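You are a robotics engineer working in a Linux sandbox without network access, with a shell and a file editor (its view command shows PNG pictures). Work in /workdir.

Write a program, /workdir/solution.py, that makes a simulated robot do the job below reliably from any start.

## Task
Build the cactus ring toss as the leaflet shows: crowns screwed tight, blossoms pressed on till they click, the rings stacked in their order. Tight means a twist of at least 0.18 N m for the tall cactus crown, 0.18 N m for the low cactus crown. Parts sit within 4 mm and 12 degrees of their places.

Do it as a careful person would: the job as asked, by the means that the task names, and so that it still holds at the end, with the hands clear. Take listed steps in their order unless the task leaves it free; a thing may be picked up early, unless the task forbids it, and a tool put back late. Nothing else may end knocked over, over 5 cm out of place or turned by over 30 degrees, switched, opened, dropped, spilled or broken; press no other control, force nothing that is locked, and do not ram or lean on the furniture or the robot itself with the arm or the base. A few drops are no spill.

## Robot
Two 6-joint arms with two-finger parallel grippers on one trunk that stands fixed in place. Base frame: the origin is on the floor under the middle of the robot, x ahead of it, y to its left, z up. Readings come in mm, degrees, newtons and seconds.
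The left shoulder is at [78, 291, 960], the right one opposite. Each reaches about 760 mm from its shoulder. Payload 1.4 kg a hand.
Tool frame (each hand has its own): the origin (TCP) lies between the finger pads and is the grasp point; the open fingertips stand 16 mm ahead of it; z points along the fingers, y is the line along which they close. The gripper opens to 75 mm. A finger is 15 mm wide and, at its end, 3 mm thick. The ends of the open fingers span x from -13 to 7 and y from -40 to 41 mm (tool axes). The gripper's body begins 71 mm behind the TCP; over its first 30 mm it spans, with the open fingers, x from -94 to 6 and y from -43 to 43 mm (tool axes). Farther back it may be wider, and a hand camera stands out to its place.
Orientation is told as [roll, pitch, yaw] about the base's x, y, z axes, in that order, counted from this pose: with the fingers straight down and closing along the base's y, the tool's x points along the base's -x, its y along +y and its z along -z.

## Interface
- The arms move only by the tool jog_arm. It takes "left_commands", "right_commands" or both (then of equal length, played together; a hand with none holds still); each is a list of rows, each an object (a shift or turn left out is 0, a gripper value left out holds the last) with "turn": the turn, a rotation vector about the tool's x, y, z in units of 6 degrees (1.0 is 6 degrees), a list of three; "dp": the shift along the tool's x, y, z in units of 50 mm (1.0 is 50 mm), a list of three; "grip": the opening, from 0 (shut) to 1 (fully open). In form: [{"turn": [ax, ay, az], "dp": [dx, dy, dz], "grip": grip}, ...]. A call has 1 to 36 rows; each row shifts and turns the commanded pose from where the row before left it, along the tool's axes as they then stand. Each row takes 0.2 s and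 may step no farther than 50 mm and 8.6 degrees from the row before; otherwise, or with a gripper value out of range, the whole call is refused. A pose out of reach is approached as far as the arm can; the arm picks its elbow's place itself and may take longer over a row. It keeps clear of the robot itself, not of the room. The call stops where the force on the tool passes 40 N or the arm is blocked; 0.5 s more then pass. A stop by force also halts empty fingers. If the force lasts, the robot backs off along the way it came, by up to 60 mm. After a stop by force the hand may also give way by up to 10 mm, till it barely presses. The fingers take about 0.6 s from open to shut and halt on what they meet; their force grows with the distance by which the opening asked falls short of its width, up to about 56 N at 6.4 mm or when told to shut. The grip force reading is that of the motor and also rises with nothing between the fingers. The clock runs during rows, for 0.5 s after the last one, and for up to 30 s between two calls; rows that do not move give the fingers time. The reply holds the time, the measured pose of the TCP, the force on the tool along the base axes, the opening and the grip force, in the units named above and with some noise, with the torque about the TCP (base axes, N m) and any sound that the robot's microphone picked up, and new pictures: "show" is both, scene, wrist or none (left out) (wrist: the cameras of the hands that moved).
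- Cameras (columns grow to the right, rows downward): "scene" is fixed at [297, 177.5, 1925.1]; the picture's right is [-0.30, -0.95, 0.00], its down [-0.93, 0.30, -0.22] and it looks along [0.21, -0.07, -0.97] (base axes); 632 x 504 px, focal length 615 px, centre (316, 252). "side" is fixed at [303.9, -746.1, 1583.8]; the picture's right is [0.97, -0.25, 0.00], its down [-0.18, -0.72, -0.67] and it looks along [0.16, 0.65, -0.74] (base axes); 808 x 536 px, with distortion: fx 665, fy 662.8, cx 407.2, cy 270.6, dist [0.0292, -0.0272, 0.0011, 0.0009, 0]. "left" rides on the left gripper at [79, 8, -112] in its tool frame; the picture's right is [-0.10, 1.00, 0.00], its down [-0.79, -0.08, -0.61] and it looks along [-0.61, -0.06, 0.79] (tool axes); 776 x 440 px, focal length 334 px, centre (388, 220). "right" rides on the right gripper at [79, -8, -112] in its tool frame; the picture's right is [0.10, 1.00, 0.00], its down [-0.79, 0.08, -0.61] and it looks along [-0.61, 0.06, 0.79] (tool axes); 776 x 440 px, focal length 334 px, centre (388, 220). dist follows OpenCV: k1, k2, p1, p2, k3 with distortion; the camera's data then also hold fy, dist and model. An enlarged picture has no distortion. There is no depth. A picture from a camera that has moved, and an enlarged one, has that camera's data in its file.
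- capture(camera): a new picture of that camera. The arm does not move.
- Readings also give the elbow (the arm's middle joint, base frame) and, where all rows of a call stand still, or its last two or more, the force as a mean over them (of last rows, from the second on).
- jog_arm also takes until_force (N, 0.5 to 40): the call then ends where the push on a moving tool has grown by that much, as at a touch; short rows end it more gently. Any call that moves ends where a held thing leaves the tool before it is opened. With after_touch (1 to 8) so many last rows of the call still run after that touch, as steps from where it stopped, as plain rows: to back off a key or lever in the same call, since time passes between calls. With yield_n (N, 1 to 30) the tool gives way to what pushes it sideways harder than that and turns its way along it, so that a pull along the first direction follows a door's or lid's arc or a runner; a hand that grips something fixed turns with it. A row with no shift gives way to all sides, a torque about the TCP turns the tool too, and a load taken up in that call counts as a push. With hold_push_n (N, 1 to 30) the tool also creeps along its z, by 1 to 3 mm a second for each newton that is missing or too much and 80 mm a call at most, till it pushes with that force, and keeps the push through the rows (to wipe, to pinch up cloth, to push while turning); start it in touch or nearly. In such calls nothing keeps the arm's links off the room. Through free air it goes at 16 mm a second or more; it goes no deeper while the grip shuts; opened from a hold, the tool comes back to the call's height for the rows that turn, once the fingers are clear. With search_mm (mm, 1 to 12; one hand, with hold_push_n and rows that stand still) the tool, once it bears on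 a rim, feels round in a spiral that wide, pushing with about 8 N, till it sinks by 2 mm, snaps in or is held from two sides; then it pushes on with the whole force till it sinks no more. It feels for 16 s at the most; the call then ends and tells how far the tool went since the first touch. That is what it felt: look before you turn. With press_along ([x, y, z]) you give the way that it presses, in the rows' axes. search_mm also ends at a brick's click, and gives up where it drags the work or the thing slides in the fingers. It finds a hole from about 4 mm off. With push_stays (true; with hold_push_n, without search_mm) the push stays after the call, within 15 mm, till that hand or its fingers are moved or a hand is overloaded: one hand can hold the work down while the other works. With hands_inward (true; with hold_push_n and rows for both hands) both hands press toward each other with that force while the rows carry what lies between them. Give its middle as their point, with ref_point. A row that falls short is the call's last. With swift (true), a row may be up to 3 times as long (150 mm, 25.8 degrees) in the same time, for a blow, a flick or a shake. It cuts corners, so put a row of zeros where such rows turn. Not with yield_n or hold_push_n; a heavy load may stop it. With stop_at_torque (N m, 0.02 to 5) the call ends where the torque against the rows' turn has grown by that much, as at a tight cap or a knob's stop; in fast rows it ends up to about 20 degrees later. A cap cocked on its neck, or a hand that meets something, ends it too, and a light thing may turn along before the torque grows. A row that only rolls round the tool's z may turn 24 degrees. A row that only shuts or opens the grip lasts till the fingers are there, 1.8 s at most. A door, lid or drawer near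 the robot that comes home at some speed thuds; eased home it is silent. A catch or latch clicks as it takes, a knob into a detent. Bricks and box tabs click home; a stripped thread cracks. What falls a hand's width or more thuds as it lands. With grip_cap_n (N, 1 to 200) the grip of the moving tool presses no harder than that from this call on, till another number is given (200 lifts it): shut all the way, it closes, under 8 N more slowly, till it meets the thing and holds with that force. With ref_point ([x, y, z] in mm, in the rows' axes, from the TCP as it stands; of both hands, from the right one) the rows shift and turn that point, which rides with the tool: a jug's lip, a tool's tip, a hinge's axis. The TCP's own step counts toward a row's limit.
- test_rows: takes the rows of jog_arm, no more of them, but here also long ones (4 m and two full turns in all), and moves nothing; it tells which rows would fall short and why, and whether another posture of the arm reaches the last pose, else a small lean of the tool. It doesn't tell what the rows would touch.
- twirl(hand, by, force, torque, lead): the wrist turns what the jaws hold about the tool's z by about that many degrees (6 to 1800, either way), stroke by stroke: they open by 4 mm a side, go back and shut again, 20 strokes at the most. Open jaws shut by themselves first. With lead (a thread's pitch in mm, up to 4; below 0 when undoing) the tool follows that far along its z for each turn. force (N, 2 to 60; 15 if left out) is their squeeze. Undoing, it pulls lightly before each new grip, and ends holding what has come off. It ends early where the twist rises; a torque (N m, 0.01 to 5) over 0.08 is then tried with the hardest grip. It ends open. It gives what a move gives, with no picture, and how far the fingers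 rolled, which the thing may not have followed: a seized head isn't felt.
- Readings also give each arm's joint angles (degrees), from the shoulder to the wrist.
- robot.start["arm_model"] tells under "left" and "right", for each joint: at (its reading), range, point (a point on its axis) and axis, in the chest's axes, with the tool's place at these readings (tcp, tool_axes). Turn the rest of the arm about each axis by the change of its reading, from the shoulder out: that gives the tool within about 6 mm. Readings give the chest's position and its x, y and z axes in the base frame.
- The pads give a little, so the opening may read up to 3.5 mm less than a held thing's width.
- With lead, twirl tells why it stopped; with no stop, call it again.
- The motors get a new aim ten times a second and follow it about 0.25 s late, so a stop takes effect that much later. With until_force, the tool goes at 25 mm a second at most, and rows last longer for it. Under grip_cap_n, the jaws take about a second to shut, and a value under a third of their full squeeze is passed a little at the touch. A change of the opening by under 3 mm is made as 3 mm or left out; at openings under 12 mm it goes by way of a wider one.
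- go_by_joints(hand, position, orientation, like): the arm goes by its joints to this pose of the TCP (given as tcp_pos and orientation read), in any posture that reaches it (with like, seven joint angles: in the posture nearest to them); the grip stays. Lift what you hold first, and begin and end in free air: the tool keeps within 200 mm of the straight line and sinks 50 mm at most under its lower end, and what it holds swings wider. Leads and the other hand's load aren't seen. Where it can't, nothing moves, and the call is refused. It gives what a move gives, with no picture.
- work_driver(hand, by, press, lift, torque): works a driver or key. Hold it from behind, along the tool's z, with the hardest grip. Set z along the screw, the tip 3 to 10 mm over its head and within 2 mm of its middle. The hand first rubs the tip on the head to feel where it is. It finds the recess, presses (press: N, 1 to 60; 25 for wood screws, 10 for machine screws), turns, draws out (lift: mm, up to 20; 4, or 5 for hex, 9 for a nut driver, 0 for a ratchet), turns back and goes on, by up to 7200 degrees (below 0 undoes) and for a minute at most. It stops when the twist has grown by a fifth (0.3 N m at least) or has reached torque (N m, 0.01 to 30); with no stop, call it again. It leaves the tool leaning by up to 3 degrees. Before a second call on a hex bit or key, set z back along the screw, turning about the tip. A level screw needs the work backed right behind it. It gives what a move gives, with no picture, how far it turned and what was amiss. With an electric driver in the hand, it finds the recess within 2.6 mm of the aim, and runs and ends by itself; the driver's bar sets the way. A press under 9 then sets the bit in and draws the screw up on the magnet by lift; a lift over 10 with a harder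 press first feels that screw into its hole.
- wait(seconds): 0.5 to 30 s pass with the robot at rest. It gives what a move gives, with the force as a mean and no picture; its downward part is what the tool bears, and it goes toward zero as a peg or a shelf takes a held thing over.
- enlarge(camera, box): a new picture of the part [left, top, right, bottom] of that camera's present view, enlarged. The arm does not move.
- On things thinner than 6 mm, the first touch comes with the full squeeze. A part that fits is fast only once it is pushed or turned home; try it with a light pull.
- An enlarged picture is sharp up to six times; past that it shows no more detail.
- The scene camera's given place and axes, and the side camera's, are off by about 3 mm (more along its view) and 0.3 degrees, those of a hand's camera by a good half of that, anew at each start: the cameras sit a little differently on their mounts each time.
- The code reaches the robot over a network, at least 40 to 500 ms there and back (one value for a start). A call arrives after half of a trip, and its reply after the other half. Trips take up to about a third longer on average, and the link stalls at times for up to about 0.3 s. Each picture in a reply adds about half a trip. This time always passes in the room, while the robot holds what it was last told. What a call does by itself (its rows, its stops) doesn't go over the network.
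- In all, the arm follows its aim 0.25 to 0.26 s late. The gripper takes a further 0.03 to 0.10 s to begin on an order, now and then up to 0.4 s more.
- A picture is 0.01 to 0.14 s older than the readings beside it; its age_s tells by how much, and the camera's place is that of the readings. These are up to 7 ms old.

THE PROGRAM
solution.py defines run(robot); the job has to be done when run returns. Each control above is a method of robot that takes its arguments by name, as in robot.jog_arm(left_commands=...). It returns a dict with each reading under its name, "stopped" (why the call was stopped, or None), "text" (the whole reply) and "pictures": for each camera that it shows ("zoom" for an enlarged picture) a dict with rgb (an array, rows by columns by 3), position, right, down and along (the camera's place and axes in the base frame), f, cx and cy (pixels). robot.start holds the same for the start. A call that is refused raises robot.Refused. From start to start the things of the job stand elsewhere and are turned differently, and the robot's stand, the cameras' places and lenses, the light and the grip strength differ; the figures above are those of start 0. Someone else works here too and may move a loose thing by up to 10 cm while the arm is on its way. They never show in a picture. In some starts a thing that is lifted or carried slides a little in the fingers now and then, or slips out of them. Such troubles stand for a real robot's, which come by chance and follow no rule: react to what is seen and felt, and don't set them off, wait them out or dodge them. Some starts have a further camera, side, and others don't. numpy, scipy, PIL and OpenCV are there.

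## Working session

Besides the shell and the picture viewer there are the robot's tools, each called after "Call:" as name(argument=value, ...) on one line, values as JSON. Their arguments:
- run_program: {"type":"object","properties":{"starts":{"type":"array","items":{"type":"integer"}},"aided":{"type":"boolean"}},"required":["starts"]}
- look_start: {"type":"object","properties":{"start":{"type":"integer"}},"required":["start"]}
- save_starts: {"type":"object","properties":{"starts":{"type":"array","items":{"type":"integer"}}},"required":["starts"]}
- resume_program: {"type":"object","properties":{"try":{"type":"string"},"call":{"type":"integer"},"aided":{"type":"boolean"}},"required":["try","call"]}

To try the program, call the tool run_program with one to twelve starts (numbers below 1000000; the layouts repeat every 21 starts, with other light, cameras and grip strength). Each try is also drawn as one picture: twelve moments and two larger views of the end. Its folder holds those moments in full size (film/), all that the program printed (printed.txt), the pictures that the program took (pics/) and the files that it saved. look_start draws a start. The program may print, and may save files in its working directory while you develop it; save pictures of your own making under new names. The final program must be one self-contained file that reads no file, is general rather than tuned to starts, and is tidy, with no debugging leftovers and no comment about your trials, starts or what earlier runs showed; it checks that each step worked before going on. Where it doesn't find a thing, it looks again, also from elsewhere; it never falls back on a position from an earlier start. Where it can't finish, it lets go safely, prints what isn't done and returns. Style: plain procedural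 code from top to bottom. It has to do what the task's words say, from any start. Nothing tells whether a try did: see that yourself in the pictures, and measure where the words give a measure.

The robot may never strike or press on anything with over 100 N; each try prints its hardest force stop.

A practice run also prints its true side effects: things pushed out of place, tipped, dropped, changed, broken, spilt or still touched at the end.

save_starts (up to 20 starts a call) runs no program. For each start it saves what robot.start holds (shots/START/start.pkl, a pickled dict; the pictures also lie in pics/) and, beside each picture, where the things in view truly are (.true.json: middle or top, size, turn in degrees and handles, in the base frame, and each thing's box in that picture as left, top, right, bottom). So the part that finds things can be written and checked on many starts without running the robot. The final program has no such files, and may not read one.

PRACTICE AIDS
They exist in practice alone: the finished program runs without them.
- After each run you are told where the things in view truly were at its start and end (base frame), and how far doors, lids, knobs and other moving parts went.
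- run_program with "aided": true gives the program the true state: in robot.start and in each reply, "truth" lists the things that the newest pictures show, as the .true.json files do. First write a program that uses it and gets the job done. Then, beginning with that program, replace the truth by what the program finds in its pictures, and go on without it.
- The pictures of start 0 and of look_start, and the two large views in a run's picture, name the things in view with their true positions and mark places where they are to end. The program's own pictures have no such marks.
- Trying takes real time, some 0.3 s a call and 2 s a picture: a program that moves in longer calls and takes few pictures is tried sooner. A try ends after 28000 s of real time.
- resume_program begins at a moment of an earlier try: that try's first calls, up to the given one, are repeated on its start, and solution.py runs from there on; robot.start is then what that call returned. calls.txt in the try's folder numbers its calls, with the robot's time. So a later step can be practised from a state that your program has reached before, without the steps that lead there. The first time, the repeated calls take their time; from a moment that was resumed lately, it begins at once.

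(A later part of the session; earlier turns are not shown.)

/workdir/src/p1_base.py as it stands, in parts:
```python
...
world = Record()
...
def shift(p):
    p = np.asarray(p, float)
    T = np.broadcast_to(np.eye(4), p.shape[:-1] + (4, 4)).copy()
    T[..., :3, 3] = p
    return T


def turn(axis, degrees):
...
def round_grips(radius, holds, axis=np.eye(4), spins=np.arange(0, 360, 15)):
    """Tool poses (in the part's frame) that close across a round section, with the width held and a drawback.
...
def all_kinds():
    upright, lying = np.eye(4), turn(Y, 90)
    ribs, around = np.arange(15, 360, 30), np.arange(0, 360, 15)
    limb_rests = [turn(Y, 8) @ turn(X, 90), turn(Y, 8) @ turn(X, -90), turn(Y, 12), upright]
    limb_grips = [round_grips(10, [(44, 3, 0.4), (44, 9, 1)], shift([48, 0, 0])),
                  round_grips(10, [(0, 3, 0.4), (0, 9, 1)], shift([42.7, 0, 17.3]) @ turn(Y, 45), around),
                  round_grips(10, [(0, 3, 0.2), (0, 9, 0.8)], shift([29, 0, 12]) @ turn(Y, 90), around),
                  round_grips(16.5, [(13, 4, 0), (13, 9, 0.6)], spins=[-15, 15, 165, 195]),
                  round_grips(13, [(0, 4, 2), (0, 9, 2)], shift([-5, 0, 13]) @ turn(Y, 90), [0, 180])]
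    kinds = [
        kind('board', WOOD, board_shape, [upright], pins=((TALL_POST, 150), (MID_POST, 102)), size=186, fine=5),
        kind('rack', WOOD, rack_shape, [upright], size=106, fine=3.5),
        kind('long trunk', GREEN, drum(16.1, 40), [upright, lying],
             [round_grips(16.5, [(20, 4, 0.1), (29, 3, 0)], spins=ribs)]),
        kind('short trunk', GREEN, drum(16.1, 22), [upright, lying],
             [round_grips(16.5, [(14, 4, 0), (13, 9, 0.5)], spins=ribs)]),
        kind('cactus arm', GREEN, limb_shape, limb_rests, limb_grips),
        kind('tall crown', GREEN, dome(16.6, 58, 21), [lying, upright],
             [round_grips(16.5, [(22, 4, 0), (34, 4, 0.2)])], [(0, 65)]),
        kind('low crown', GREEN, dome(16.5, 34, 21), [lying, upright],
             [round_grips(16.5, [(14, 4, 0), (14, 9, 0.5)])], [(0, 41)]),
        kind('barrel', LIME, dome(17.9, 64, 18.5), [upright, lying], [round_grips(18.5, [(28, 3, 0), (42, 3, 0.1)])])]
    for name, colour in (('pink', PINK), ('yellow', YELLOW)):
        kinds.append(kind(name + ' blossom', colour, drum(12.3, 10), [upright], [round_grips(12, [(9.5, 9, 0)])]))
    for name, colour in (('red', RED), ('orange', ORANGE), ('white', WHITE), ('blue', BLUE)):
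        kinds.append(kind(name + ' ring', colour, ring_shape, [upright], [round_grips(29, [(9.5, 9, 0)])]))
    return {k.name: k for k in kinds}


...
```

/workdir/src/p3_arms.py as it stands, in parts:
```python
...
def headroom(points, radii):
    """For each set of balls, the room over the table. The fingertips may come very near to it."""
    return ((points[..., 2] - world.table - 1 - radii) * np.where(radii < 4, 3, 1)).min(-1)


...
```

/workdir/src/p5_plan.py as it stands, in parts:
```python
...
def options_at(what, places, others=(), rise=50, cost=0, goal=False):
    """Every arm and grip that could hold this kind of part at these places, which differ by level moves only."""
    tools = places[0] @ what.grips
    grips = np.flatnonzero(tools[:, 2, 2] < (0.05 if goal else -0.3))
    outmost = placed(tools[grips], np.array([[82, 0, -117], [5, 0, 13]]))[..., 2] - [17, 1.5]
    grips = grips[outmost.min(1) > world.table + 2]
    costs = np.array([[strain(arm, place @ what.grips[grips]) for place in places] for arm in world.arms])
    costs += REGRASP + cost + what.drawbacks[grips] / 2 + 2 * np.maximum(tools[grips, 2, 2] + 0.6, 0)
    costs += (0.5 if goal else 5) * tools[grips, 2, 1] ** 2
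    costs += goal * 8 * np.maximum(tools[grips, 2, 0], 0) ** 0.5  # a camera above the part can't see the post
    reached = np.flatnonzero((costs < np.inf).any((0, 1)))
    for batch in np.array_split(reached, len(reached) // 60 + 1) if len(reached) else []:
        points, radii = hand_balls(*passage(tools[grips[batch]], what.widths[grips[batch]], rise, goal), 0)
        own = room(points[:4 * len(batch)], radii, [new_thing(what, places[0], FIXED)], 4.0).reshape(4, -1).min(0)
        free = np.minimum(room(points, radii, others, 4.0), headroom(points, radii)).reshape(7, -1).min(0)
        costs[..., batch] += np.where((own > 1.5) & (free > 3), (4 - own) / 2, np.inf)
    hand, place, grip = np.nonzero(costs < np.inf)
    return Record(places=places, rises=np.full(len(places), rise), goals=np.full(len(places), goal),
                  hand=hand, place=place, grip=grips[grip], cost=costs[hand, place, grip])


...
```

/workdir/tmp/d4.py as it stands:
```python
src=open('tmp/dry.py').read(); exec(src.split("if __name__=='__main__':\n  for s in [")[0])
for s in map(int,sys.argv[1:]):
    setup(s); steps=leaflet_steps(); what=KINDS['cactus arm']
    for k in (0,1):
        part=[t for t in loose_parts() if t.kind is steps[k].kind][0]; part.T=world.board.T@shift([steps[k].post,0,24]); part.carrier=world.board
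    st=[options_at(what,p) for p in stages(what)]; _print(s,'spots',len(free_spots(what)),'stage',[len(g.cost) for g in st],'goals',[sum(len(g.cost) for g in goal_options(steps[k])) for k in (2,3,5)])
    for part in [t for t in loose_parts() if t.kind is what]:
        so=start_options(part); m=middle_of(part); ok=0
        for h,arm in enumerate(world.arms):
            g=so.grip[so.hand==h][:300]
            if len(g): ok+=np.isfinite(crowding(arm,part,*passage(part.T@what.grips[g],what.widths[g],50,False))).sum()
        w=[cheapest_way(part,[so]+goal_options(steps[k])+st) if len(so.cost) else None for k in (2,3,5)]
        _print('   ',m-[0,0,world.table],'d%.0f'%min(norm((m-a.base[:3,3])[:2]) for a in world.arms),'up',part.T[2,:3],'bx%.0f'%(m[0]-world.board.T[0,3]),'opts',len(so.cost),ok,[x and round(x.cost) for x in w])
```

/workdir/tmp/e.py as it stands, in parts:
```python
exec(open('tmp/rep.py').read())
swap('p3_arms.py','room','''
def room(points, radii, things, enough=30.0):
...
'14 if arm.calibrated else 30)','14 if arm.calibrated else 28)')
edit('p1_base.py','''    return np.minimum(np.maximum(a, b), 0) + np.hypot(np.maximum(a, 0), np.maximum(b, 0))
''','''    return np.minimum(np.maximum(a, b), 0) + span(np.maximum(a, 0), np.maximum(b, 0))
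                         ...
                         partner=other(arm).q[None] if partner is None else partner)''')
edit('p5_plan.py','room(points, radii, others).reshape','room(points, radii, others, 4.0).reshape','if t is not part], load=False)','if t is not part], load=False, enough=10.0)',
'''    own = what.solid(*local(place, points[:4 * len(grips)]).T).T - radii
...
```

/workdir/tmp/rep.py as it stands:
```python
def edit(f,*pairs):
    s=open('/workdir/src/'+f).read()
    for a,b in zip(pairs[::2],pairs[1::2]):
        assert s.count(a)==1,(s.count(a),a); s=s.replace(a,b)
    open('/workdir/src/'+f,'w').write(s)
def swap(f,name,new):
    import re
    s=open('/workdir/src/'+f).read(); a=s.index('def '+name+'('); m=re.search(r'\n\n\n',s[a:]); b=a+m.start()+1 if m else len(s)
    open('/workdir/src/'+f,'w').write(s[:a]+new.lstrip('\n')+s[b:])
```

```bash
cd /workdir; python - <<'E'
import sys; sys.path.insert(0,'tmp')
from rep import *
edit('p1_base.py',
"""    limb_grips = [round_grips(10, [(44, 3, 0.4), (44, 9, 1)], shift([48, 0, 0])),
                  round_grips(10, [(0, 3, 0.4), (0, 9, 1)], shift([42.7, 0, 17.3]) @ turn(Y, 45), around),
                  round_grips(10, [(0, 3, 0.2), (0, 9, 0.8)], shift([29, 0, 12]) @ turn(Y, 90), around),
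                  round_grips(16.5, [(13, 4, 0), (13, 9, 0.6)], spins=[-15, 15, 165, 195]),
""","""    around = np.arange(0, 360, 15) + 8
    limb_grips = [round_grips(10, [(44, 3, 0.4), (44, 8, 0.8), (44, 11.5, 2)], shift([48, 0, 0]), around),
                  round_grips(10, [(0, 3, 0.6), (0, 8, 1.5)], shift([42.7, 0, 17.3]) @ turn(Y, 45)),
                  round_grips(10, [(0, 3, 0.2), (0, 8, 0.6), (0, 11.5, 2)], shift([29, 0, 12]) @ turn(Y, 90)),
                  round_grips(16.5, [(13, 4, 0), (13, 9, 0.6)], spins=[-15, 15, 165, 195]),
""".replace("    around = np.arange(0, 360, 15) + 8\n","").replace("shift([48, 0, 0]), around)","shift([48, 0, 0]), np.r_[around, 82, 98, 262, 278])"),
"[round_grips(16.5, [(20, 4, 0.1), (29, 3, 0)], spins=ribs)]","[round_grips(16.5, [(20, 4, 0.1), (29, 3, 0), (33, 9, 1.5)], spins=ribs)]",
"[round_grips(18.5, [(28, 3, 0), (42, 3, 0.1)])]","[round_grips(18.5, [(28, 3, 0), (42, 3, 0.1), (45, 9, 1.5)])]")
edit('p3_arms.py',"return ((points[..., 2] - world.table - 1 - radii) * np.where(radii < 4, 3, 1)).min(-1)",
"return ((points[..., 2] - world.table - radii) * np.where(radii < 4, 4, 1)).min(-1)")
edit('p5_plan.py',"grips = grips[outmost.min(1) > world.table + 2]","grips = grips[outmost.min(1) > world.table + 0.7]")
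E
(python tmp/d4.py 0 1 3 4 5 6 > tmp/o1.txt & python tmp/d4.py 10 14 15 16 17 > tmp/o2.txt; wait); cat tmp/o1.txt tmp/o2.txt | cut -c1-120
```

```text
0 spots 6 stage [10146, 10049, 98643] goals [813, 302, 340]
    [503.3 258.4  13.7] d431 up [-0.2  1.   0. ] bx-188 opts 78 67 [12, 10, 9]
    [813.8 466.1  14.7] d757 up [-0.1 -1.  -0. ] bx123 opts 0 0 [None, None, None]
    [808.6 349.4  14.5] d735 up [-0.1 -1.   0. ] bx118 opts 0 0 [None, None, None]
1 spots 5 stage [8061, 7979, 79617] goals [2513, 838, 850]
    [553.1 291.2  26.2] d483 up [-0.1  1.   0. ] bx-17 opts 130 100 [10, 10, 10]
    [641.7 392.7  30.5] d579 up [-0.2  0.1  1. ] bx72 opts 212 146 [9, 4, 4]
    [717.3 289.5  14.2] d647 up [-0.1 -1.  -0. ] bx147 opts 0 0 [None, None, None]
3 spots 6 stage [11968, 11873, 118127] goals [1118, 620, 565]
    [665.8 286.2  26.2] d601 up [-0.1  1.   0. ] bx53 opts 17 15 [11, 16, 16]
    [723.8 344.   26.1] d661 up [-0.1  1.   0. ] bx111 opts 17 15 [10, 10, 10]
    [320.  277.7  13.5] d256 up [-0.1 -1.  -0. ] bx-293 opts 94 83 [10, 7, 7]
4 spots 6 stage [6698, 6637, 71540] goals [667, 260, 224]
    [803.8 311.6  14.1] d739 up [-0.1  1.  -0. ] bx103 opts 0 0 [None, None, None]
    [570.7 374.5  25.7] d510 up [-0.1  1.  -0. ] bx-130 opts 21 20 [10, 16, 15]
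    [547.6 192.6  13.6] d496 up [-0.2 -1.   0. ] bx-153 opts 100 96 [13, 7, 7]
5 spots 6 stage [9909, 9878, 98105] goals [1380, 554, 589]
    [777.1 122.5  14.5] d739 up [-0.1 -1.  -0. ] bx160 opts 0 0 [None, None, None]
    [526.2 331.6  13.5] d470 up [-0.1  1.  -0. ] bx-91 opts 114 106 [6, 14, 13]
    [545.4 226.7  40.7] d492 up [-0.3 -0.4  0.9] bx-72 opts 137 120 [10, 7, 7]
6 spots 6 stage [14511, 14387, 142669] goals [1484, 689, 684]
    [335.3 173.5  29.6] d309 up [-0.2  0.   1. ] bx-249 opts 1636 366 [7, 5, 4]
    [314.7 468.6  14. ] d310 up [-0.1  1.   0. ] bx-270 opts 105 88 [9, 11, 11]
    [788.3 410.2  13.8] d742 up [-0.1 -1.  -0. ] bx204 opts 0 0 [None, None, None]
10 spots 6 stage [13507, 13504, 133634] goals [3048, 1031, 1022]
    [420.3 464.8  13.5] d403 up [-0.1 -1.  -0. ] bx-107 opts 62 55 [13, 6, 5]
    [618.3 293.9  14.5] d566 up [-0.1  1.   0. ] bx90 opts 30 15 [11, 15, 15]
    [469.8 269.4  43.5] d418 up [-0. -0.  1.] bx-58 opts 1187 318 [8, 4, 4]
14 spots 6 stage [14477, 14387, 145378] goals [3854, 1271, 1371]
    [222.4 131.4  14. ] d223 up [-0.1 -1.   0. ] bx-281 opts 238 10 [15, 11, 11]
    [299.  221.2  14.2] d236 up [-0.2  1.   0. ] bx-205 opts 146 53 [10, 15, 16]
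    [397.2 114.   19.4] d371 up [ 0.2 -1.  -0.1] bx-106 opts 135 119 [16, 7, 7]
15 spots 6 stage [11868, 11833, 119351] goals [2906, 840, 938]
    [262.3 303.1  13.2] d182 up [-0.2  1.  -0. ] bx-298 opts 72 9 [12, 15, 15]
    [410.8 254.9  27.9] d333 up [-0.4  0.4  0.9] bx-150 opts 539 345 [5, 8, 8]
    [413.1 196.3  25.6] d348 up [-0.3 -0.7  0.6] bx-148 opts 345 286 [8, 5, 5]
16 spots 6 stage [14785, 14681, 148515] goals [3279, 1494, 1433]
    [707.9 456.2  13.9] d663 up [-0.1 -1.  -0. ] bx234 opts 0 0 [None, None, None]
    [200.9 123.2  13.8] d218 up [-0.1  1.   0. ] bx-273 opts 188 3 [14, 16, 17]
    [306.2 167.4  13.7] d272 up [-0.1  1.  -0. ] bx-168 opts 202 92 [10, 14, 14]
17 spots 6 stage [12726, 12674, 123430] goals [2055, 751, 723]
    [613.8 127.4  14.4] d553 up [-0.2 -1.   0. ] bx24 opts 38 36 [15, 11, 11]
    [740.8 152.4  13.8] d669 up [-0.1 -1.  -0. ] bx151 opts 0 0 [None, None, None]
    [442.3 133.5  13.5] d392 up [-0.1  1.   0. ] bx-148 opts 72 61 [7, 11, 11]
```

```bash
cd /workdir; ls; wc src/*.py; cat build.sh; cat src/p1_base.py
```

```text
__pycache__
build.sh
exp
maps
pics
runs
shots
solution.py
src
start0
tmp
    34    166   1627 src/dev.py
    46    128   2392 src/devlib.py
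    23     87   1694 src/draw.py
    75    281   4465 src/explib.py
    79    341   5371 src/hooks.py
   287   1490  10844 src/p1_base.py
   416   2838  21404 src/p2_vision.py
   306   1999  14619 src/p3_arms.py
   276   1636  13593 src/p4_look.py
   171   1265   9607 src/p5_plan.py
   412   2116  17278 src/p6_work.py
    24     83   1081 src/replay.py
    12     68    548 src/t_back.py
     5     22    279 src/t_cal.py
    13     59    373 src/t_part.py
  2179  12579 105175 total
#!/bin/bash
# usage: build.sh [tail.py]   (dev build with recorder);  build.sh final
cd /workdir
if [ "$1" = final ]; then cat src/p[0-9]*.py > solution.py; else cat src/p[0-9]*.py $1 src/dev.py > solution.py; fi
python -m py_compile solution.py && wc -l solution.py
"""Build the cactus ring toss.

The scene camera and both hand cameras feed one map of the table, in which every thing is a solid model
fitted to its coloured outline. Each part is fetched with a planned grasp (set down and taken anew where
one grasp can't do it), lined up over its post under two cameras, put on, and checked.
Lengths are in mm, angles in degrees, poses are 4 x 4 matrices.
"""
import heapq

import cv2
import numpy as np
from scipy.optimize import least_squares
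from scipy.sparse import csr_matrix
from scipy.sparse.csgraph import dijkstra
from scipy.spatial.transform import Rotation


class Record:
    """A bundle of named values."""

    def __init__(self, **fields):
        self.__dict__.update(fields)


class Trouble(Exception):
    """Something did not go as planned, so the step is begun afresh."""


world = Record()

# ---------------------------------------------------------------- poses

X, Y, Z = range(3)
DOWN = np.diag([-1.0, 1, -1, 1])
norm = np.linalg.norm
inverse = np.linalg.inv


def unit(v):
    return v / (norm(v, axis=-1, keepdims=True) + 1e-9)


def shift(p):
    p = np.asarray(p, float)
    T = np.broadcast_to(np.eye(4), p.shape[:-1] + (4, 4)).copy()
    T[..., :3, 3] = p
    return T


def turn(axis, degrees):
    a = np.radians(degrees)
    T = shift(np.zeros(np.shape(a) + (3,)))
    i, j = (axis + 1) % 3, (axis + 2) % 3
    T[..., i, i] = T[..., j, j] = np.cos(a)
    T[..., j, i], T[..., i, j] = np.sin(a), -np.sin(a)
    return T


def tool(p, yaw, tilt, roll=0):
    """The tool at p, its fingers tilted from straight down towards the bearing yaw."""
    return shift(p) @ turn(Z, yaw) @ turn(Y, -np.asarray(tilt)) @ turn(Z, roll) @ DOWN


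def raised(T, height):
    return shift(np.multiply.outer(height, [0, 0, 1])) @ T


def swung(T, centre, degrees):
    return shift(centre) @ turn(Z, degrees) @ shift(-centre) @ T


def placed(T, points):
    return points @ np.swapaxes(T[..., :3, :3], -1, -2) + T[..., None, :3, 3]


def local(T, points):
    return (points - T[:3, 3]) @ T[:3, :3]


def nudged(T, step):
    """T shifted by step[:3] and turned about its own origin by step[3:], both in world axes."""
    moved = shift(T[:3, 3] + step[:3])
    moved[:3, :3] = Rotation.from_rotvec(step[3:], degrees=True).as_matrix() @ T[:3, :3]
    return moved


def gap(A, B):
    """The step that takes B to A."""
    return np.r_[A[:3, 3] - B[:3, 3], Rotation.from_matrix(A[:3, :3] @ B[:3, :3].T).as_rotvec(degrees=True)]


def bearing(v):
    return np.degrees(np.arctan2(v[..., 1], v[..., 0]))


def heading(degrees):
    return turn(Z, degrees)[..., :3, 0]


def wrapped(angle, period=360):
    return (angle + period / 2) % period - period / 2


def combinations(*axes):
    return [a.ravel() for a in np.meshgrid(*axes, indexing='ij')]


# ---------------------------------------------------------------- the things, as signed distances

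OTHER, TABLE, GREEN, LIME, WOOD, YELLOW, ORANGE, RED, PINK, BLUE, WHITE = range(11)
TALL_POST, MID_POST, PEG = -105.5, 15.0, 130.0
BOARD_TOP, RACK_TOP, STUD = 24.0, 12.0, 14


def span(a, b):
    return np.sqrt(a * a + b * b)


def corner(a, b):
    return np.minimum(np.maximum(a, b), 0) + span(np.maximum(a, 0), np.maximum(b, 0))


def column(across, z, low, high):
    return corner(across, np.abs(z - (low + high) / 2) - (high - low) / 2)


def plate(x, y, z, half_x, half_y, rounding, height):
    return column(corner(np.abs(x) - half_x + rounding, np.abs(y) - half_y + rounding) - rounding, z, 0, height)


def drum(radius, height):
    return lambda x, y, z: column(span(x, y) - radius, z, 0, height)


def dome(radius, height, cap):
    def shape(x, y, z):
        bulge = np.cbrt((span(x, y) / radius) ** 3 + (np.maximum(z - height + cap, 0) / cap) ** 3)
        return corner((bulge - 1) * radius, -z)
    return shape


def ring_shape(x, y, z):
    return corner(np.abs(span(x, y) - 25) - 1.2, np.abs(z - 5.5) - 2.7) - 2.8


def limb_shape(x, y, z):
    aside = corner(x - 30, 30 - z) - 18
    tube = np.sqrt(aside ** 2 + y ** 2 + np.maximum(z - 52, 0) ** 2) - 10
    return np.minimum(column(span(x, y) - 16.3, z, 0, 25.3), np.maximum(tube, 8 - x))


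def board_shape(x, y, z):
    distance = np.minimum(plate(x, y, z, 179.8, 61.8, 41, BOARD_TOP), column(span(x - PEG, y) - 5, z, 5, 45))
    for post, top in ((TALL_POST, 136), (MID_POST, 88)):
        distance = np.minimum(distance, column(np.maximum(np.abs(x - post), np.abs(y)) - 6, z, 5, top))
    return distance


def rack_shape(x, y, z):
    pegs = span(np.minimum(np.abs(x), np.abs(np.abs(x) - 70)), y) - 4.5
    return np.minimum(plate(x, y, z, 99.5, 55, 5, RACK_TOP), column(pegs, z, 5, 40))


def slope(shape, points):
    steps = np.vstack([np.eye(3), -np.eye(3)]) * 0.3
    values = shape(*np.moveaxis(points[:, None] + steps, -1, 0))
    return unit(values[:, :3] - values[:, 3:])


def spread(points, count):
    """That many of the points, evenly spaced."""
    chosen, distance = [0], norm(points - points[0], axis=1)
    while len(chosen) < count:
        chosen.append(distance.argmax())
        distance = np.minimum(distance, norm(points - points[chosen[-1]], axis=1))
    return points[chosen]


def round_grips(radius, holds, axis=np.eye(4), spins=np.arange(0, 360, 15)):
    """Tool poses (in the part's frame) that close across a round section, with the width held and a drawback.

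    Each hold gives the height on the axis, how far ahead of the TCP the pads touch there, and its drawback.
    """
    hold, spin, tilt = combinations(range(len(holds)), spins, np.arange(-126, 127, 6))
    height, ahead, drawback = np.array(holds)[hold].T
    poses = axis @ tool(np.outer(height, [0, 0, 1]), spin, tilt) @ shift(np.outer(ahead, [-0.15, 0, -1]))
    return poses, np.full(len(poses), 2.0 * radius), drawback


def kind(name, colour, shape, rests, grips=(), pins=(), size=70, fine=1.8):
    """A kind of thing: its colour and shape, how it can lie on a level top and how it can be gripped."""
    grid = np.arange(-size, size, fine)
    points = np.column_stack(combinations(grid, grid[np.abs(grid) < 70], grid[(grid > -3) & (grid < 140)]))
    points = points[np.abs(shape(*points.T) + fine / 4) < fine / 2]
    normals = slope(shape, points)
    skin = points - normals * shape(*points.T)[:, None]
    middle = (skin.min(0) + skin.max(0)) / 2

    grips = [np.concatenate(values) for values in zip(*grips)] or [None] * 3

    def solid(x, y, z):
        distance = shape(x, y, z)
        for at, top in pins:
            distance = np.minimum(distance, column(span(x - at, y) - 4, z, 5, top))
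        return distance

    return Record(name=name, colour=colour, shape=shape, solid=solid, skin=skin, middle=middle, height=skin[:, 2].max(),
                  half=skin.max(0) - middle + [0, 0, 15 * bool(pins)],
                  radius=norm(skin - middle, axis=1).max(), sparse=spread(skin, 40),
                  probes=(skin - 1.5 * normals)[::max(1, len(skin) // 300)],
                  rests=[raised(R, -placed(R, skin)[:, 2].min()) for R in rests],
                  grips=grips[0], widths=grips[1], drawbacks=grips[2])


def all_kinds():
    upright, lying = np.eye(4), turn(Y, 90)
    ribs, around = np.arange(15, 360, 30), np.arange(0, 360, 15)
    limb_rests = [turn(Y, 8) @ turn(X, 90), turn(Y, 8) @ turn(X, -90), turn(Y, 12), upright]
    limb_grips = [round_grips(10, [(44, 3, 0.4), (44, 8, 0.8), (44, 11.5, 2)], shift([48, 0, 0]), np.r_[around, 82, 98, 262, 278]),
                  round_grips(10, [(0, 3, 0.6), (0, 8, 1.5)], shift([42.7, 0, 17.3]) @ turn(Y, 45)),
                  round_grips(10, [(0, 3, 0.2), (0, 8, 0.6), (0, 11.5, 2)], shift([29, 0, 12]) @ turn(Y, 90)),
                  round_grips(16.5, [(13, 4, 0), (13, 9, 0.6)], spins=[-15, 15, 165, 195]),
                  round_grips(13, [(0, 4, 2), (0, 9, 2)], shift([-5, 0, 13]) @ turn(Y, 90), [0, 180])]
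    kinds = [
        kind('board', WOOD, board_shape, [upright], pins=((TALL_POST, 150), (MID_POST, 102)), size=186, fine=5),
        kind('rack', WOOD, rack_shape, [upright], size=106, fine=3.5),
        kind('long trunk', GREEN, drum(16.1, 40), [upright, lying],
             [round_grips(16.5, [(20, 4, 0.1), (29, 3, 0), (33, 9, 1.5)], spins=ribs)]),
        kind('short trunk', GREEN, drum(16.1, 22), [upright, lying],
             [round_grips(16.5, [(14, 4, 0), (13, 9, 0.5)], spins=ribs)]),
        kind('cactus arm', GREEN, limb_shape, limb_rests, limb_grips),
        kind('tall crown', GREEN, dome(16.6, 58, 21), [lying, upright],
             [round_grips(16.5, [(22, 4, 0), (34, 4, 0.2)])], [(0, 65)]),
        kind('low crown', GREEN, dome(16.5, 34, 21), [lying, upright],
             [round_grips(16.5, [(14, 4, 0), (14, 9, 0.5)])], [(0, 41)]),
        kind('barrel', LIME, dome(17.9, 64, 18.5), [upright, lying], [round_grips(18.5, [(28, 3, 0), (42, 3, 0.1), (45, 9, 1.5)])])]
    for name, colour in (('pink', PINK), ('yellow', YELLOW)):
        kinds.append(kind(name + ' blossom', colour, drum(12.3, 10), [upright], [round_grips(12, [(9.5, 9, 0)])]))
    for name, colour in (('red', RED), ('orange', ORANGE), ('white', WHITE), ('blue', BLUE)):
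        kinds.append(kind(name + ' ring', colour, ring_shape, [upright], [round_grips(29, [(9.5, 9, 0)])]))
    return {k.name: k for k in kinds}


KINDS = all_kinds()
NUMBERS = {'long trunk': 2, 'cactus arm': 3}

# How far a pose may stray from what is expected of it: x, y, z and turns about them.
FIXED = np.full(6, 1e-3)
RESTING = np.array([30, 30, 0.5, 1, 1, 30])
LEVEL = np.array([30, 30, 0.1, 0.05, 0.05, 30])
LEANING = np.array([30, 30, 8, 20, 20, 30])
MOUNTED = np.array([0.5, 0.5, 1, 0.7, 0.7, 2])
IN_HAND = np.array([3, 3, 3, 2.5, 2.5, 2.5])
ON_POST = np.array([1, 1, 4, 2, 2, 4])
LANDMARK = np.array([1, 1, 0.5, 1, 1, 1.5])
UNCALIBRATED = np.array([15, 15, 15, 5, 5, 5])
CALIBRATED = np.array([2, 2, 2, 0.3, 0.3, 0.3])


def posed(T, play, **fields):
    """A thing or camera at T, which is expected to be there within the given play."""
    return Record(T=T.copy(), expected=T.copy(), play=play, **fields)


def new_thing(what, T, play):
    """A thing on the map. Where the board or a hand carries it, seat is its pose on that carrier."""
    return posed(T, play, kind=what, carrier=None, seat=None, score=1.0, keyed=False)


def middle_of(thing):
    return placed(thing.T, thing.kind.middle[None])[0]


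def loose_parts():
    return [t for t in world.things if not t.carrier and t.kind.grips is not None]


def assembly():
    """The board and what has been put on it."""
    return [world.board] + [t for t in world.things if t.carrier is world.board]


def with_landmarks(things):
    """These things, and copies of all others, which steady a fit without the map being changed by it."""
    return things + [new_thing(t.kind, t.T, LANDMARK) for t in world.things if t not in things]
```

```bash
cd /workdir; cat src/p3_arms.py
```

```text
# ---------------------------------------------------------------- the arms

LOWEST = np.array([-140, -88, 19, -88, -88, -118])
HIGHEST = np.array([140, 118, 175, 88, 88, 118])
BACKLASH = np.array([0.165, 0, 0, 0, 0.07, 0.05])  # degrees by which a joint trails its motor
LAG = BACKLASH + [0.2, 0.8, 0.45, 0.45, 0.4, 0.25]  # and, with the motor's friction, its command
SAG = np.array([0, 0.05, 0.1, 0, 0, 0])
STIFFNESS = np.array([1.4, 1.4, 1.4, 0.26, 0.175, 0.175])  # N m per degree
UPPER_ARM, FOREARM, CRANK, WRIST, HAND = 264.0, 252.24, 13.76, 74.0, np.array([44, 0, 166.3])
FULL_OPENING = 75.0


def links(q):
    """Upper arm, forearm, wrist and tool, seen from the shoulder, at the joint angles q."""
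    upper = turn(Z, q[..., 0]) @ shift([20, 0, 0]) @ turn(Y, q[..., 1])
    fore = upper @ shift([0, 0, UPPER_ARM]) @ turn(Y, q[..., 2] - CRANK)
    wrist = fore @ shift([0, 0, FOREARM]) @ turn(Y, q[..., 3] + CRANK)
    return upper, fore, wrist, wrist @ shift([0, 0, WRIST]) @ turn(X, q[..., 4]) @ turn(Z, q[..., 5]) @ shift(HAND)


def angles(T):
    """Joint angles for a tool pose seen from the shoulder; out of reach gives a straight elbow."""
    centre = T[..., :3, 3] - T[..., :3, :3] @ HAND
    swing = bearing(centre)
    M = turn(Z, -swing)[..., :3, :3] @ T[..., :3, :3]
    pitch = np.arctan2(M[..., 0, 2], M[..., 2, 2]) % (2 * np.pi)
    out = norm(centre[..., :2], axis=-1) - 20 - WRIST * np.sin(pitch)
    up = centre[..., 2] - WRIST * np.cos(pitch)
    bend = np.arccos(np.clip((out ** 2 + up ** 2 - UPPER_ARM ** 2 - FOREARM ** 2) / (2 * UPPER_ARM * FOREARM), -1, 1))
    lean = np.arctan2(out, up) - np.arctan2(FOREARM * np.sin(bend), UPPER_ARM + FOREARM * np.cos(bend))
    rest = [lean, bend, pitch - lean - bend, -np.arcsin(np.clip(M[..., 1, 2], -1, 1)),
            np.arctan2(M[..., 1, 0], M[..., 1, 1])]
    return np.stack([swing, *np.degrees(rest)], axis=-1) + [0, 0, CRANK, -CRANK, 0, 0]


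def flex(q):
    """Degrees by which the arm's own weight bends its joints."""
    upper, fore, pitch = np.moveaxis(np.radians(np.cumsum(q[..., 1:4], -1) - [0, CRANK, 0]), -1, 0)
    aside = np.radians(q[..., 4])
    hand = np.sin(pitch) * (1 + np.cos(aside)) / 2
    elbow = 0.15 * np.sin(fore) + 0.06 * hand
    return np.stack([0 * hand, elbow + 0.28 * np.sin(upper), elbow, 0.7 * hand, 0.8 * np.sin(aside) * np.cos(pitch),
                     0 * hand], -1)


def frames(arm, q):
    return [arm.drift @ arm.base @ link for link in links(q + arm.offsets + flex(q))]


def tool_at(arm, q):
    return frames(arm, q)[3]


def joints_for(arm, T):
    q = angles(inverse(arm.drift @ arm.base) @ T) - arm.offsets
    return q - flex(q)


def leeway(arm, q):
    """Degrees left to the nearest joint limit."""
    return np.minimum(np.minimum(q - LOWEST, HIGHEST - q).min(-1), q[..., 2] + arm.offsets[2] + 0.2 - LOWEST[2])


def read_pose(reply, name):
    T = shift(reply[name + '_tcp_pos'])
    T[:3, :3] = Rotation.from_euler('xyz', reply[name + '_orientation'], degrees=True).as_matrix()
    return T @ DOWN


def new_arm(name, side):
    start = world.robot.start
    shoulder = shift([60, 300 * side, 960])
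    q = angles(inverse(shoulder) @ read_pose(start, name))
    mount = inverse(read_pose(start, name)) @ camera_pose(start['pictures'][name])
    return Record(name=name, side=side, shoulder=shoulder, base=shoulder, drift=np.eye(4), offsets=np.zeros(6),
                  given_mount=mount, mount=mount, q=q, goal=q, command=q, opening=start[name + '_opening'],
                  held=None, grasp=None, gape=FULL_OPENING, escape=None, calibrated=False)


def other(arm):
    return world.arms[arm is world.arms[0]]


# ---------------------------------------------------------------- keeping clear

# Balls that fill the hand: x, y, z, radius. A finger's y counts from its inner face.
FINGER = np.array([[-3, 1.5, 13, 1.5], [5, 1.5, 13, 1.5], [4, 3, 3, 3.5], [-4, 3, 3, 3.5], [-12, 3, 3, 3.5],
                   [2, 5, -11, 5.5], [-10, 5, -11, 5.5], [-23, 4, -11, 4.5], [0, 7.5, -27, 8], [-18, 7.5, -27, 8],
                   [-36, 6, -27, 6.5], [-4, 11, -45, 11], [-26, 11, -45, 11], [-50, 9, -44, 9], [-70, 8, -52, 8],
                   [-86, 11, -58, 11], [-5, 20, -60, 11], [-32, 20, -60, 11], [-60, 20, -60, 11], [-86, 24, -58, 9]])
PALM = np.array([[x, y, -73, 13] for x in (-6, -44, -82) for y in (-31, 0, 31)]
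                + [[-44, 0, z, 31] for z in (-100, -135, -170)]
                + [[x, 4, -119, 7] for x in (0, 20, 40, 60)] + [[82, 8, -117, 17]])
LIMBS = (np.array([[0, 0, 90, 45], [0, 0, 170, 45], [0, 0, 264, 58]]),
         np.array([[0, 0, 70, 50], [0, 0, 135, 45], [0, 0, 195, 40], [0, 0, 252, 40]]),
         np.array([[0, 0, 35, 38], [-48, 0, 74, 34], [-75, 0, 74, 34]]))


def hand_balls(tools, opening, side):
    """Centres (one set for each tool pose) and radii of balls that fill a hand."""
    finger = FINGER[:, :3] + np.outer(np.broadcast_to(opening, len(tools)) / 2, [0, 1, 0])[:, None]
    groups = finger, finger * [1, -1, 1], PALM[:, :3] * [1, side, 1]
    return np.concatenate([placed(tools, g) for g in groups], axis=1), np.r_[FINGER[:, 3], FINGER[:, 3], PALM[:, 3]]


def balls(arm, q, opening, load=True):
    """Centres (one set for each row of q) and radii of balls that fill the arm and what it holds."""
    chain = frames(arm, q)
    groups = [(placed(frame, limb[:, :3]), limb[:, 3]) for frame, limb in zip(chain, LIMBS)]
    groups.append(hand_balls(chain[3], opening, arm.side))
    if arm.held and load:
        groups.append((placed(chain[3] @ arm.grasp, arm.held.kind.sparse), np.full(40, 2)))
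    return np.concatenate([g[0] for g in groups], axis=1), np.concatenate([g[1] for g in groups])


def headroom(points, radii):
    """For each set of balls, the room over the table. The fingertips may come very near to it."""
    return ((points[..., 2] - world.table - radii) * np.where(radii < 4, 4, 1)).min(-1)


def box_distance(x, y, z, half):
    return corner(corner(np.abs(x) - half[0], np.abs(y) - half[1]), np.abs(z) - half[2])


def room(points, radii, things, enough=30.0):
    """For each set of balls, the least distance to these things, as far as it is less than enough."""
    flat, sizes = points.reshape(-1, 3), np.tile(radii, len(points))
    x, y, z = flat.T.copy()
    least = np.full(len(flat), enough)
    for thing in things:
        middle, half = middle_of(thing), np.abs(thing.T[:3, :3]) @ thing.kind.half + enough
        near = np.flatnonzero(np.abs(y - middle[1]) - sizes < half[1])
        near = near[np.maximum(np.abs(x[near] - middle[0]) - half[0], z[near] - middle[2] - half[2]) < sizes[near]]
        if len(near):
            distance = thing.kind.solid(*local(thing.T, flat[near]).T.copy()) - sizes[near]
            least[near] = np.minimum(least[near], distance)
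    return least.reshape(len(points), -1).min(1)


def clearance(arm, q, opening, things=None, load=True, partner=None, enough=30.0):
    """For each row of q, the distance to the nearest obstacle. partner: postures of the other arm to avoid."""
    points, radii = balls(arm, q, opening, load)
    beam = local(arm.base @ shift([-2, -300 * arm.side, -92]), points[:, 4:])
    beam = box_distance(*np.moveaxis(beam, -1, 0), [123, 420, 26]) - radii[4:] - 6
    # Behind the board the room may overhang the table, so nothing high goes there.
    back = world.back[0] - 0.09 * np.abs(points[..., 1] - world.back[1])
    overhang = corner(back - points[..., 0], world.table + 345 - points[..., 2])
    least = np.minimum(np.minimum((overhang - radii).min(1), beam.min(1)), headroom(points, radii))
    things = [t for t in (world.things if things is None else things) if t is not arm.held]
    least = np.minimum(least, room(points, radii, things + world.fences, enough))
    if partner is not None:
        theirs, sizes = balls(other(arm), partner, other(arm).opening)
        for centre, size in zip(theirs[:, sizes > 8].reshape(-1, 3), np.tile(sizes[sizes > 8], len(theirs))):
            least = np.minimum(least, (norm(points - centre, axis=-1) - radii).min(1) - size - 25)
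    return least


# ---------------------------------------------------------------- moving

def follow_motors(arm, pose):
    """Where the joints have been drawn to, now that the motors stand as for this pose of the tool."""
    motors = angles(inverse(arm.shoulder) @ pose)
    arm.q = np.clip(arm.q, motors - BACKLASH, motors + BACKLASH)


def take_readings(reply):
    world.reply = reply
    for arm in world.arms:
        follow_motors(arm, read_pose(reply, arm.name))
        arm.opening = reply[arm.name + '_opening']


def rows_to(arm, commands):
    """The rows that take the arm's command through these joint angles."""
    rows = []
    for command in commands:
        step = gap(links(command)[3], links(arm.command)[3])
        pieces = int(max(norm(step[:3]) / 46, norm(step[3:]) / 7.8)) + 1
        poses = links(np.linspace(arm.command, command, pieces + 1))[3]
        for move in inverse(poses[:-1]) @ poses[1:]:
            rows.append({'dp': (move[:3, 3] / 50).tolist(),
                         'turn': (Rotation.from_matrix(move[:3, :3]).as_rotvec(degrees=True) / 6).tolist()})
        arm.command = command
    return rows


def rows_along(arm, path, extra=0):
    """Rows for a path of joint angles, each joint led by as much as its friction holds it back."""
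    path = np.vstack([arm.goal, path])
    lead = LAG * np.tanh(np.diff(path, axis=0) / 0.02) - SAG
    for arm.goal in path:
        arm.q = np.clip(arm.q, arm.goal - 0.7, arm.goal + 0.7)
    return rows_to(arm, np.clip(path[1:] + lead + extra, LOWEST + 0.5, HIGHEST - 0.5))


def play(arm, rows, **options):
    for first in range(0, len(rows), 36):
        take_readings(world.robot.jog_arm(**{arm.name + '_commands': rows[first:first + 36]}, **options))
        if world.reply['stopped']:
            arm.goal = arm.command = arm.q
            raise Trouble(world.reply['stopped'])


def eased(count):
    share = np.arange(1, count + 1) / count
    return share - 0.7 * np.sin(2 * np.pi * share) / (2 * np.pi)


def joints_along(arm, poses):
    """Joint angles for tool poses that are in reach or very nearly so."""
    path = np.clip(joints_for(arm, poses), LOWEST + 0.6, HIGHEST - 0.6)
    if max(norm(gap(A, B) * [1, 1, 1, 1.5, 1.5, 1.5]) for A, B in zip(tool_at(arm, path), poses)) > 4:
        raise Trouble('a pose is out of reach')
    return path


def straight(arm, T, speed):
    """Joint angles along the straight way from the arm's goal to T, at about that many mm a second."""
    start = tool_at(arm, arm.goal)
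    step = gap(T, start)
    count = int(max(norm(step[:3]), 4 * norm(step[3:])) / (0.2 * speed)) + 1
    return joints_along(arm, np.array([nudged(start, step * share) for share in eased(count)]))


def glide(arm, T, speed=60):
    play(arm, rows_along(arm, straight(arm, T, speed)))


def settle(arm, tolerance=1.2):
    """In free air, work off what the joints still lack of their goal."""
    for _ in range(3):
        step = gap(tool_at(arm, arm.goal), tool_at(arm, arm.q))
        if norm(step[:3] * [1, 1, 0.7]) < tolerance:
            break
        lack = arm.goal - arm.q
        way = np.sign(lack) * (np.abs(lack) > [0.06, 0.12, 0.12, 0.2, 0.2, 0.4])
        lead = np.maximum(way * (arm.command - arm.goal + 0.8 * lack), way * (0.75 * way * LAG - SAG))
        play(arm, rows_to(arm, [np.where(way, arm.goal + way * np.minimum(lead, LAG + 1.5), arm.command)]))


def set_fingers(arm, opening, **options):
    play(arm, [{'grip': min(opening / FULL_OPENING, 1.0)}], **options)


def route(arm, goal):
    """Joint angles, from the arm's present goal on, between which the way to this goal is free; None if there are none."""
    ends = np.array([arm.goal, goal])
    tools = tool_at(arm, ends)
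    partner = other(arm).q[None]
    at_ends = clearance(arm, ends, arm.opening, partner=partner)
    inward = -heading(ends[:, 0])
    vias = [shift(inward[i] * back + [0, 0, up]) @ tools[i] for i in (0, 1)
            for up, back in ((50, 0), (110, 0), (190, 0), (35, 70), (110, 80), (35, 150), (110, 170), (0, -70))]
    vias += [tool(arm.shoulder[:3, 3] + heading(a) * out + [0, 0, up], a, tilt)
             for a in (*ends[:, 0], ends[:, 0].mean(), -15 * arm.side)
             for out, up, tilt in ((280, 50, 20), (380, 40, 35), (350, -90, 20), (480, -80, 45))]
    vias = joints_for(arm, np.array(vias))
    vias = vias[leeway(arm, vias) > 2]
    nodes = np.vstack([ends, vias[clearance(arm, vias, arm.opening, partner=partner) > 3]])

    def length(a, b):
        return norm((nodes[a] - nodes[b]) * [9, 8, 6, 4, 3, 2])

    def free(a, b):
        path = np.linspace(nodes[a], nodes[b], int(length(a, b) / 12) + 3)
        tips = tool_at(arm, path)[:, None, :3, 3]
        away = norm(tips - tools[:, :3, 3], axis=-1)
        height = np.minimum((tools[:, 2, 3] - 12 + 0.6 * norm((tips - tools[:, :3, 3])[..., :2], axis=-1)).min(1),
                            world.table + 110)
        margin = np.minimum((np.minimum(at_ends, 8) - 2 + 0.1 * away).min(1), 14 if arm.calibrated else 28)
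        return (tips[:, 0, 2] > height).all() and (clearance(arm, path, arm.opening, partner=partner) > margin).all()

    queue, done = [(0.0, 0.0, [0])], set()
    while queue:
        _, cost, way = heapq.heappop(queue)
        if way[-1] not in done and (len(way) == 1 or free(*way[-2:])):
            if way[-1] == 1:
                return nodes[way]
            done.add(way[-1])
            for i in set(range(len(nodes))) - done:
                so_far = cost + length(way[-1], i) + 60
                heapq.heappush(queue, (so_far + length(i, 1), so_far, way + [i]))
    return None


def travel(arm, goal):
    """Go to these joint angles by a free way."""
    if np.abs(goal - arm.goal).max() < 0.05:
        return
    way, path = route(arm, goal), []
    if way is None:
        raise Trouble('no free way for the %s arm' % arm.name)
    for a, b in zip(way, way[1:]):
        steps = np.array([gap(B, A) for poses in [links(np.linspace(a, b, 9))[3]] for A, B in zip(poses, poses[1:])])
        count = int(8 * max(norm(steps[:, :3], axis=1).max() / 28, norm(steps[:, 3:], axis=1).max() / 5.5)) + 2
        path.append(a + np.outer(eased(count), b - a))
    play(arm, rows_along(arm, np.vstack(path)))
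    if norm(gap(tool_at(arm, arm.goal), tool_at(arm, arm.q))[:3]) > 15:
        arm.goal = arm.command = arm.q
        raise Trouble('the %s arm did not get where it was sent' % arm.name)


def park(arm):
    travel(arm, angles(inverse(arm.shoulder) @ tool([215, 550 * arm.side, 1030], 55 * arm.side, 10)))
```

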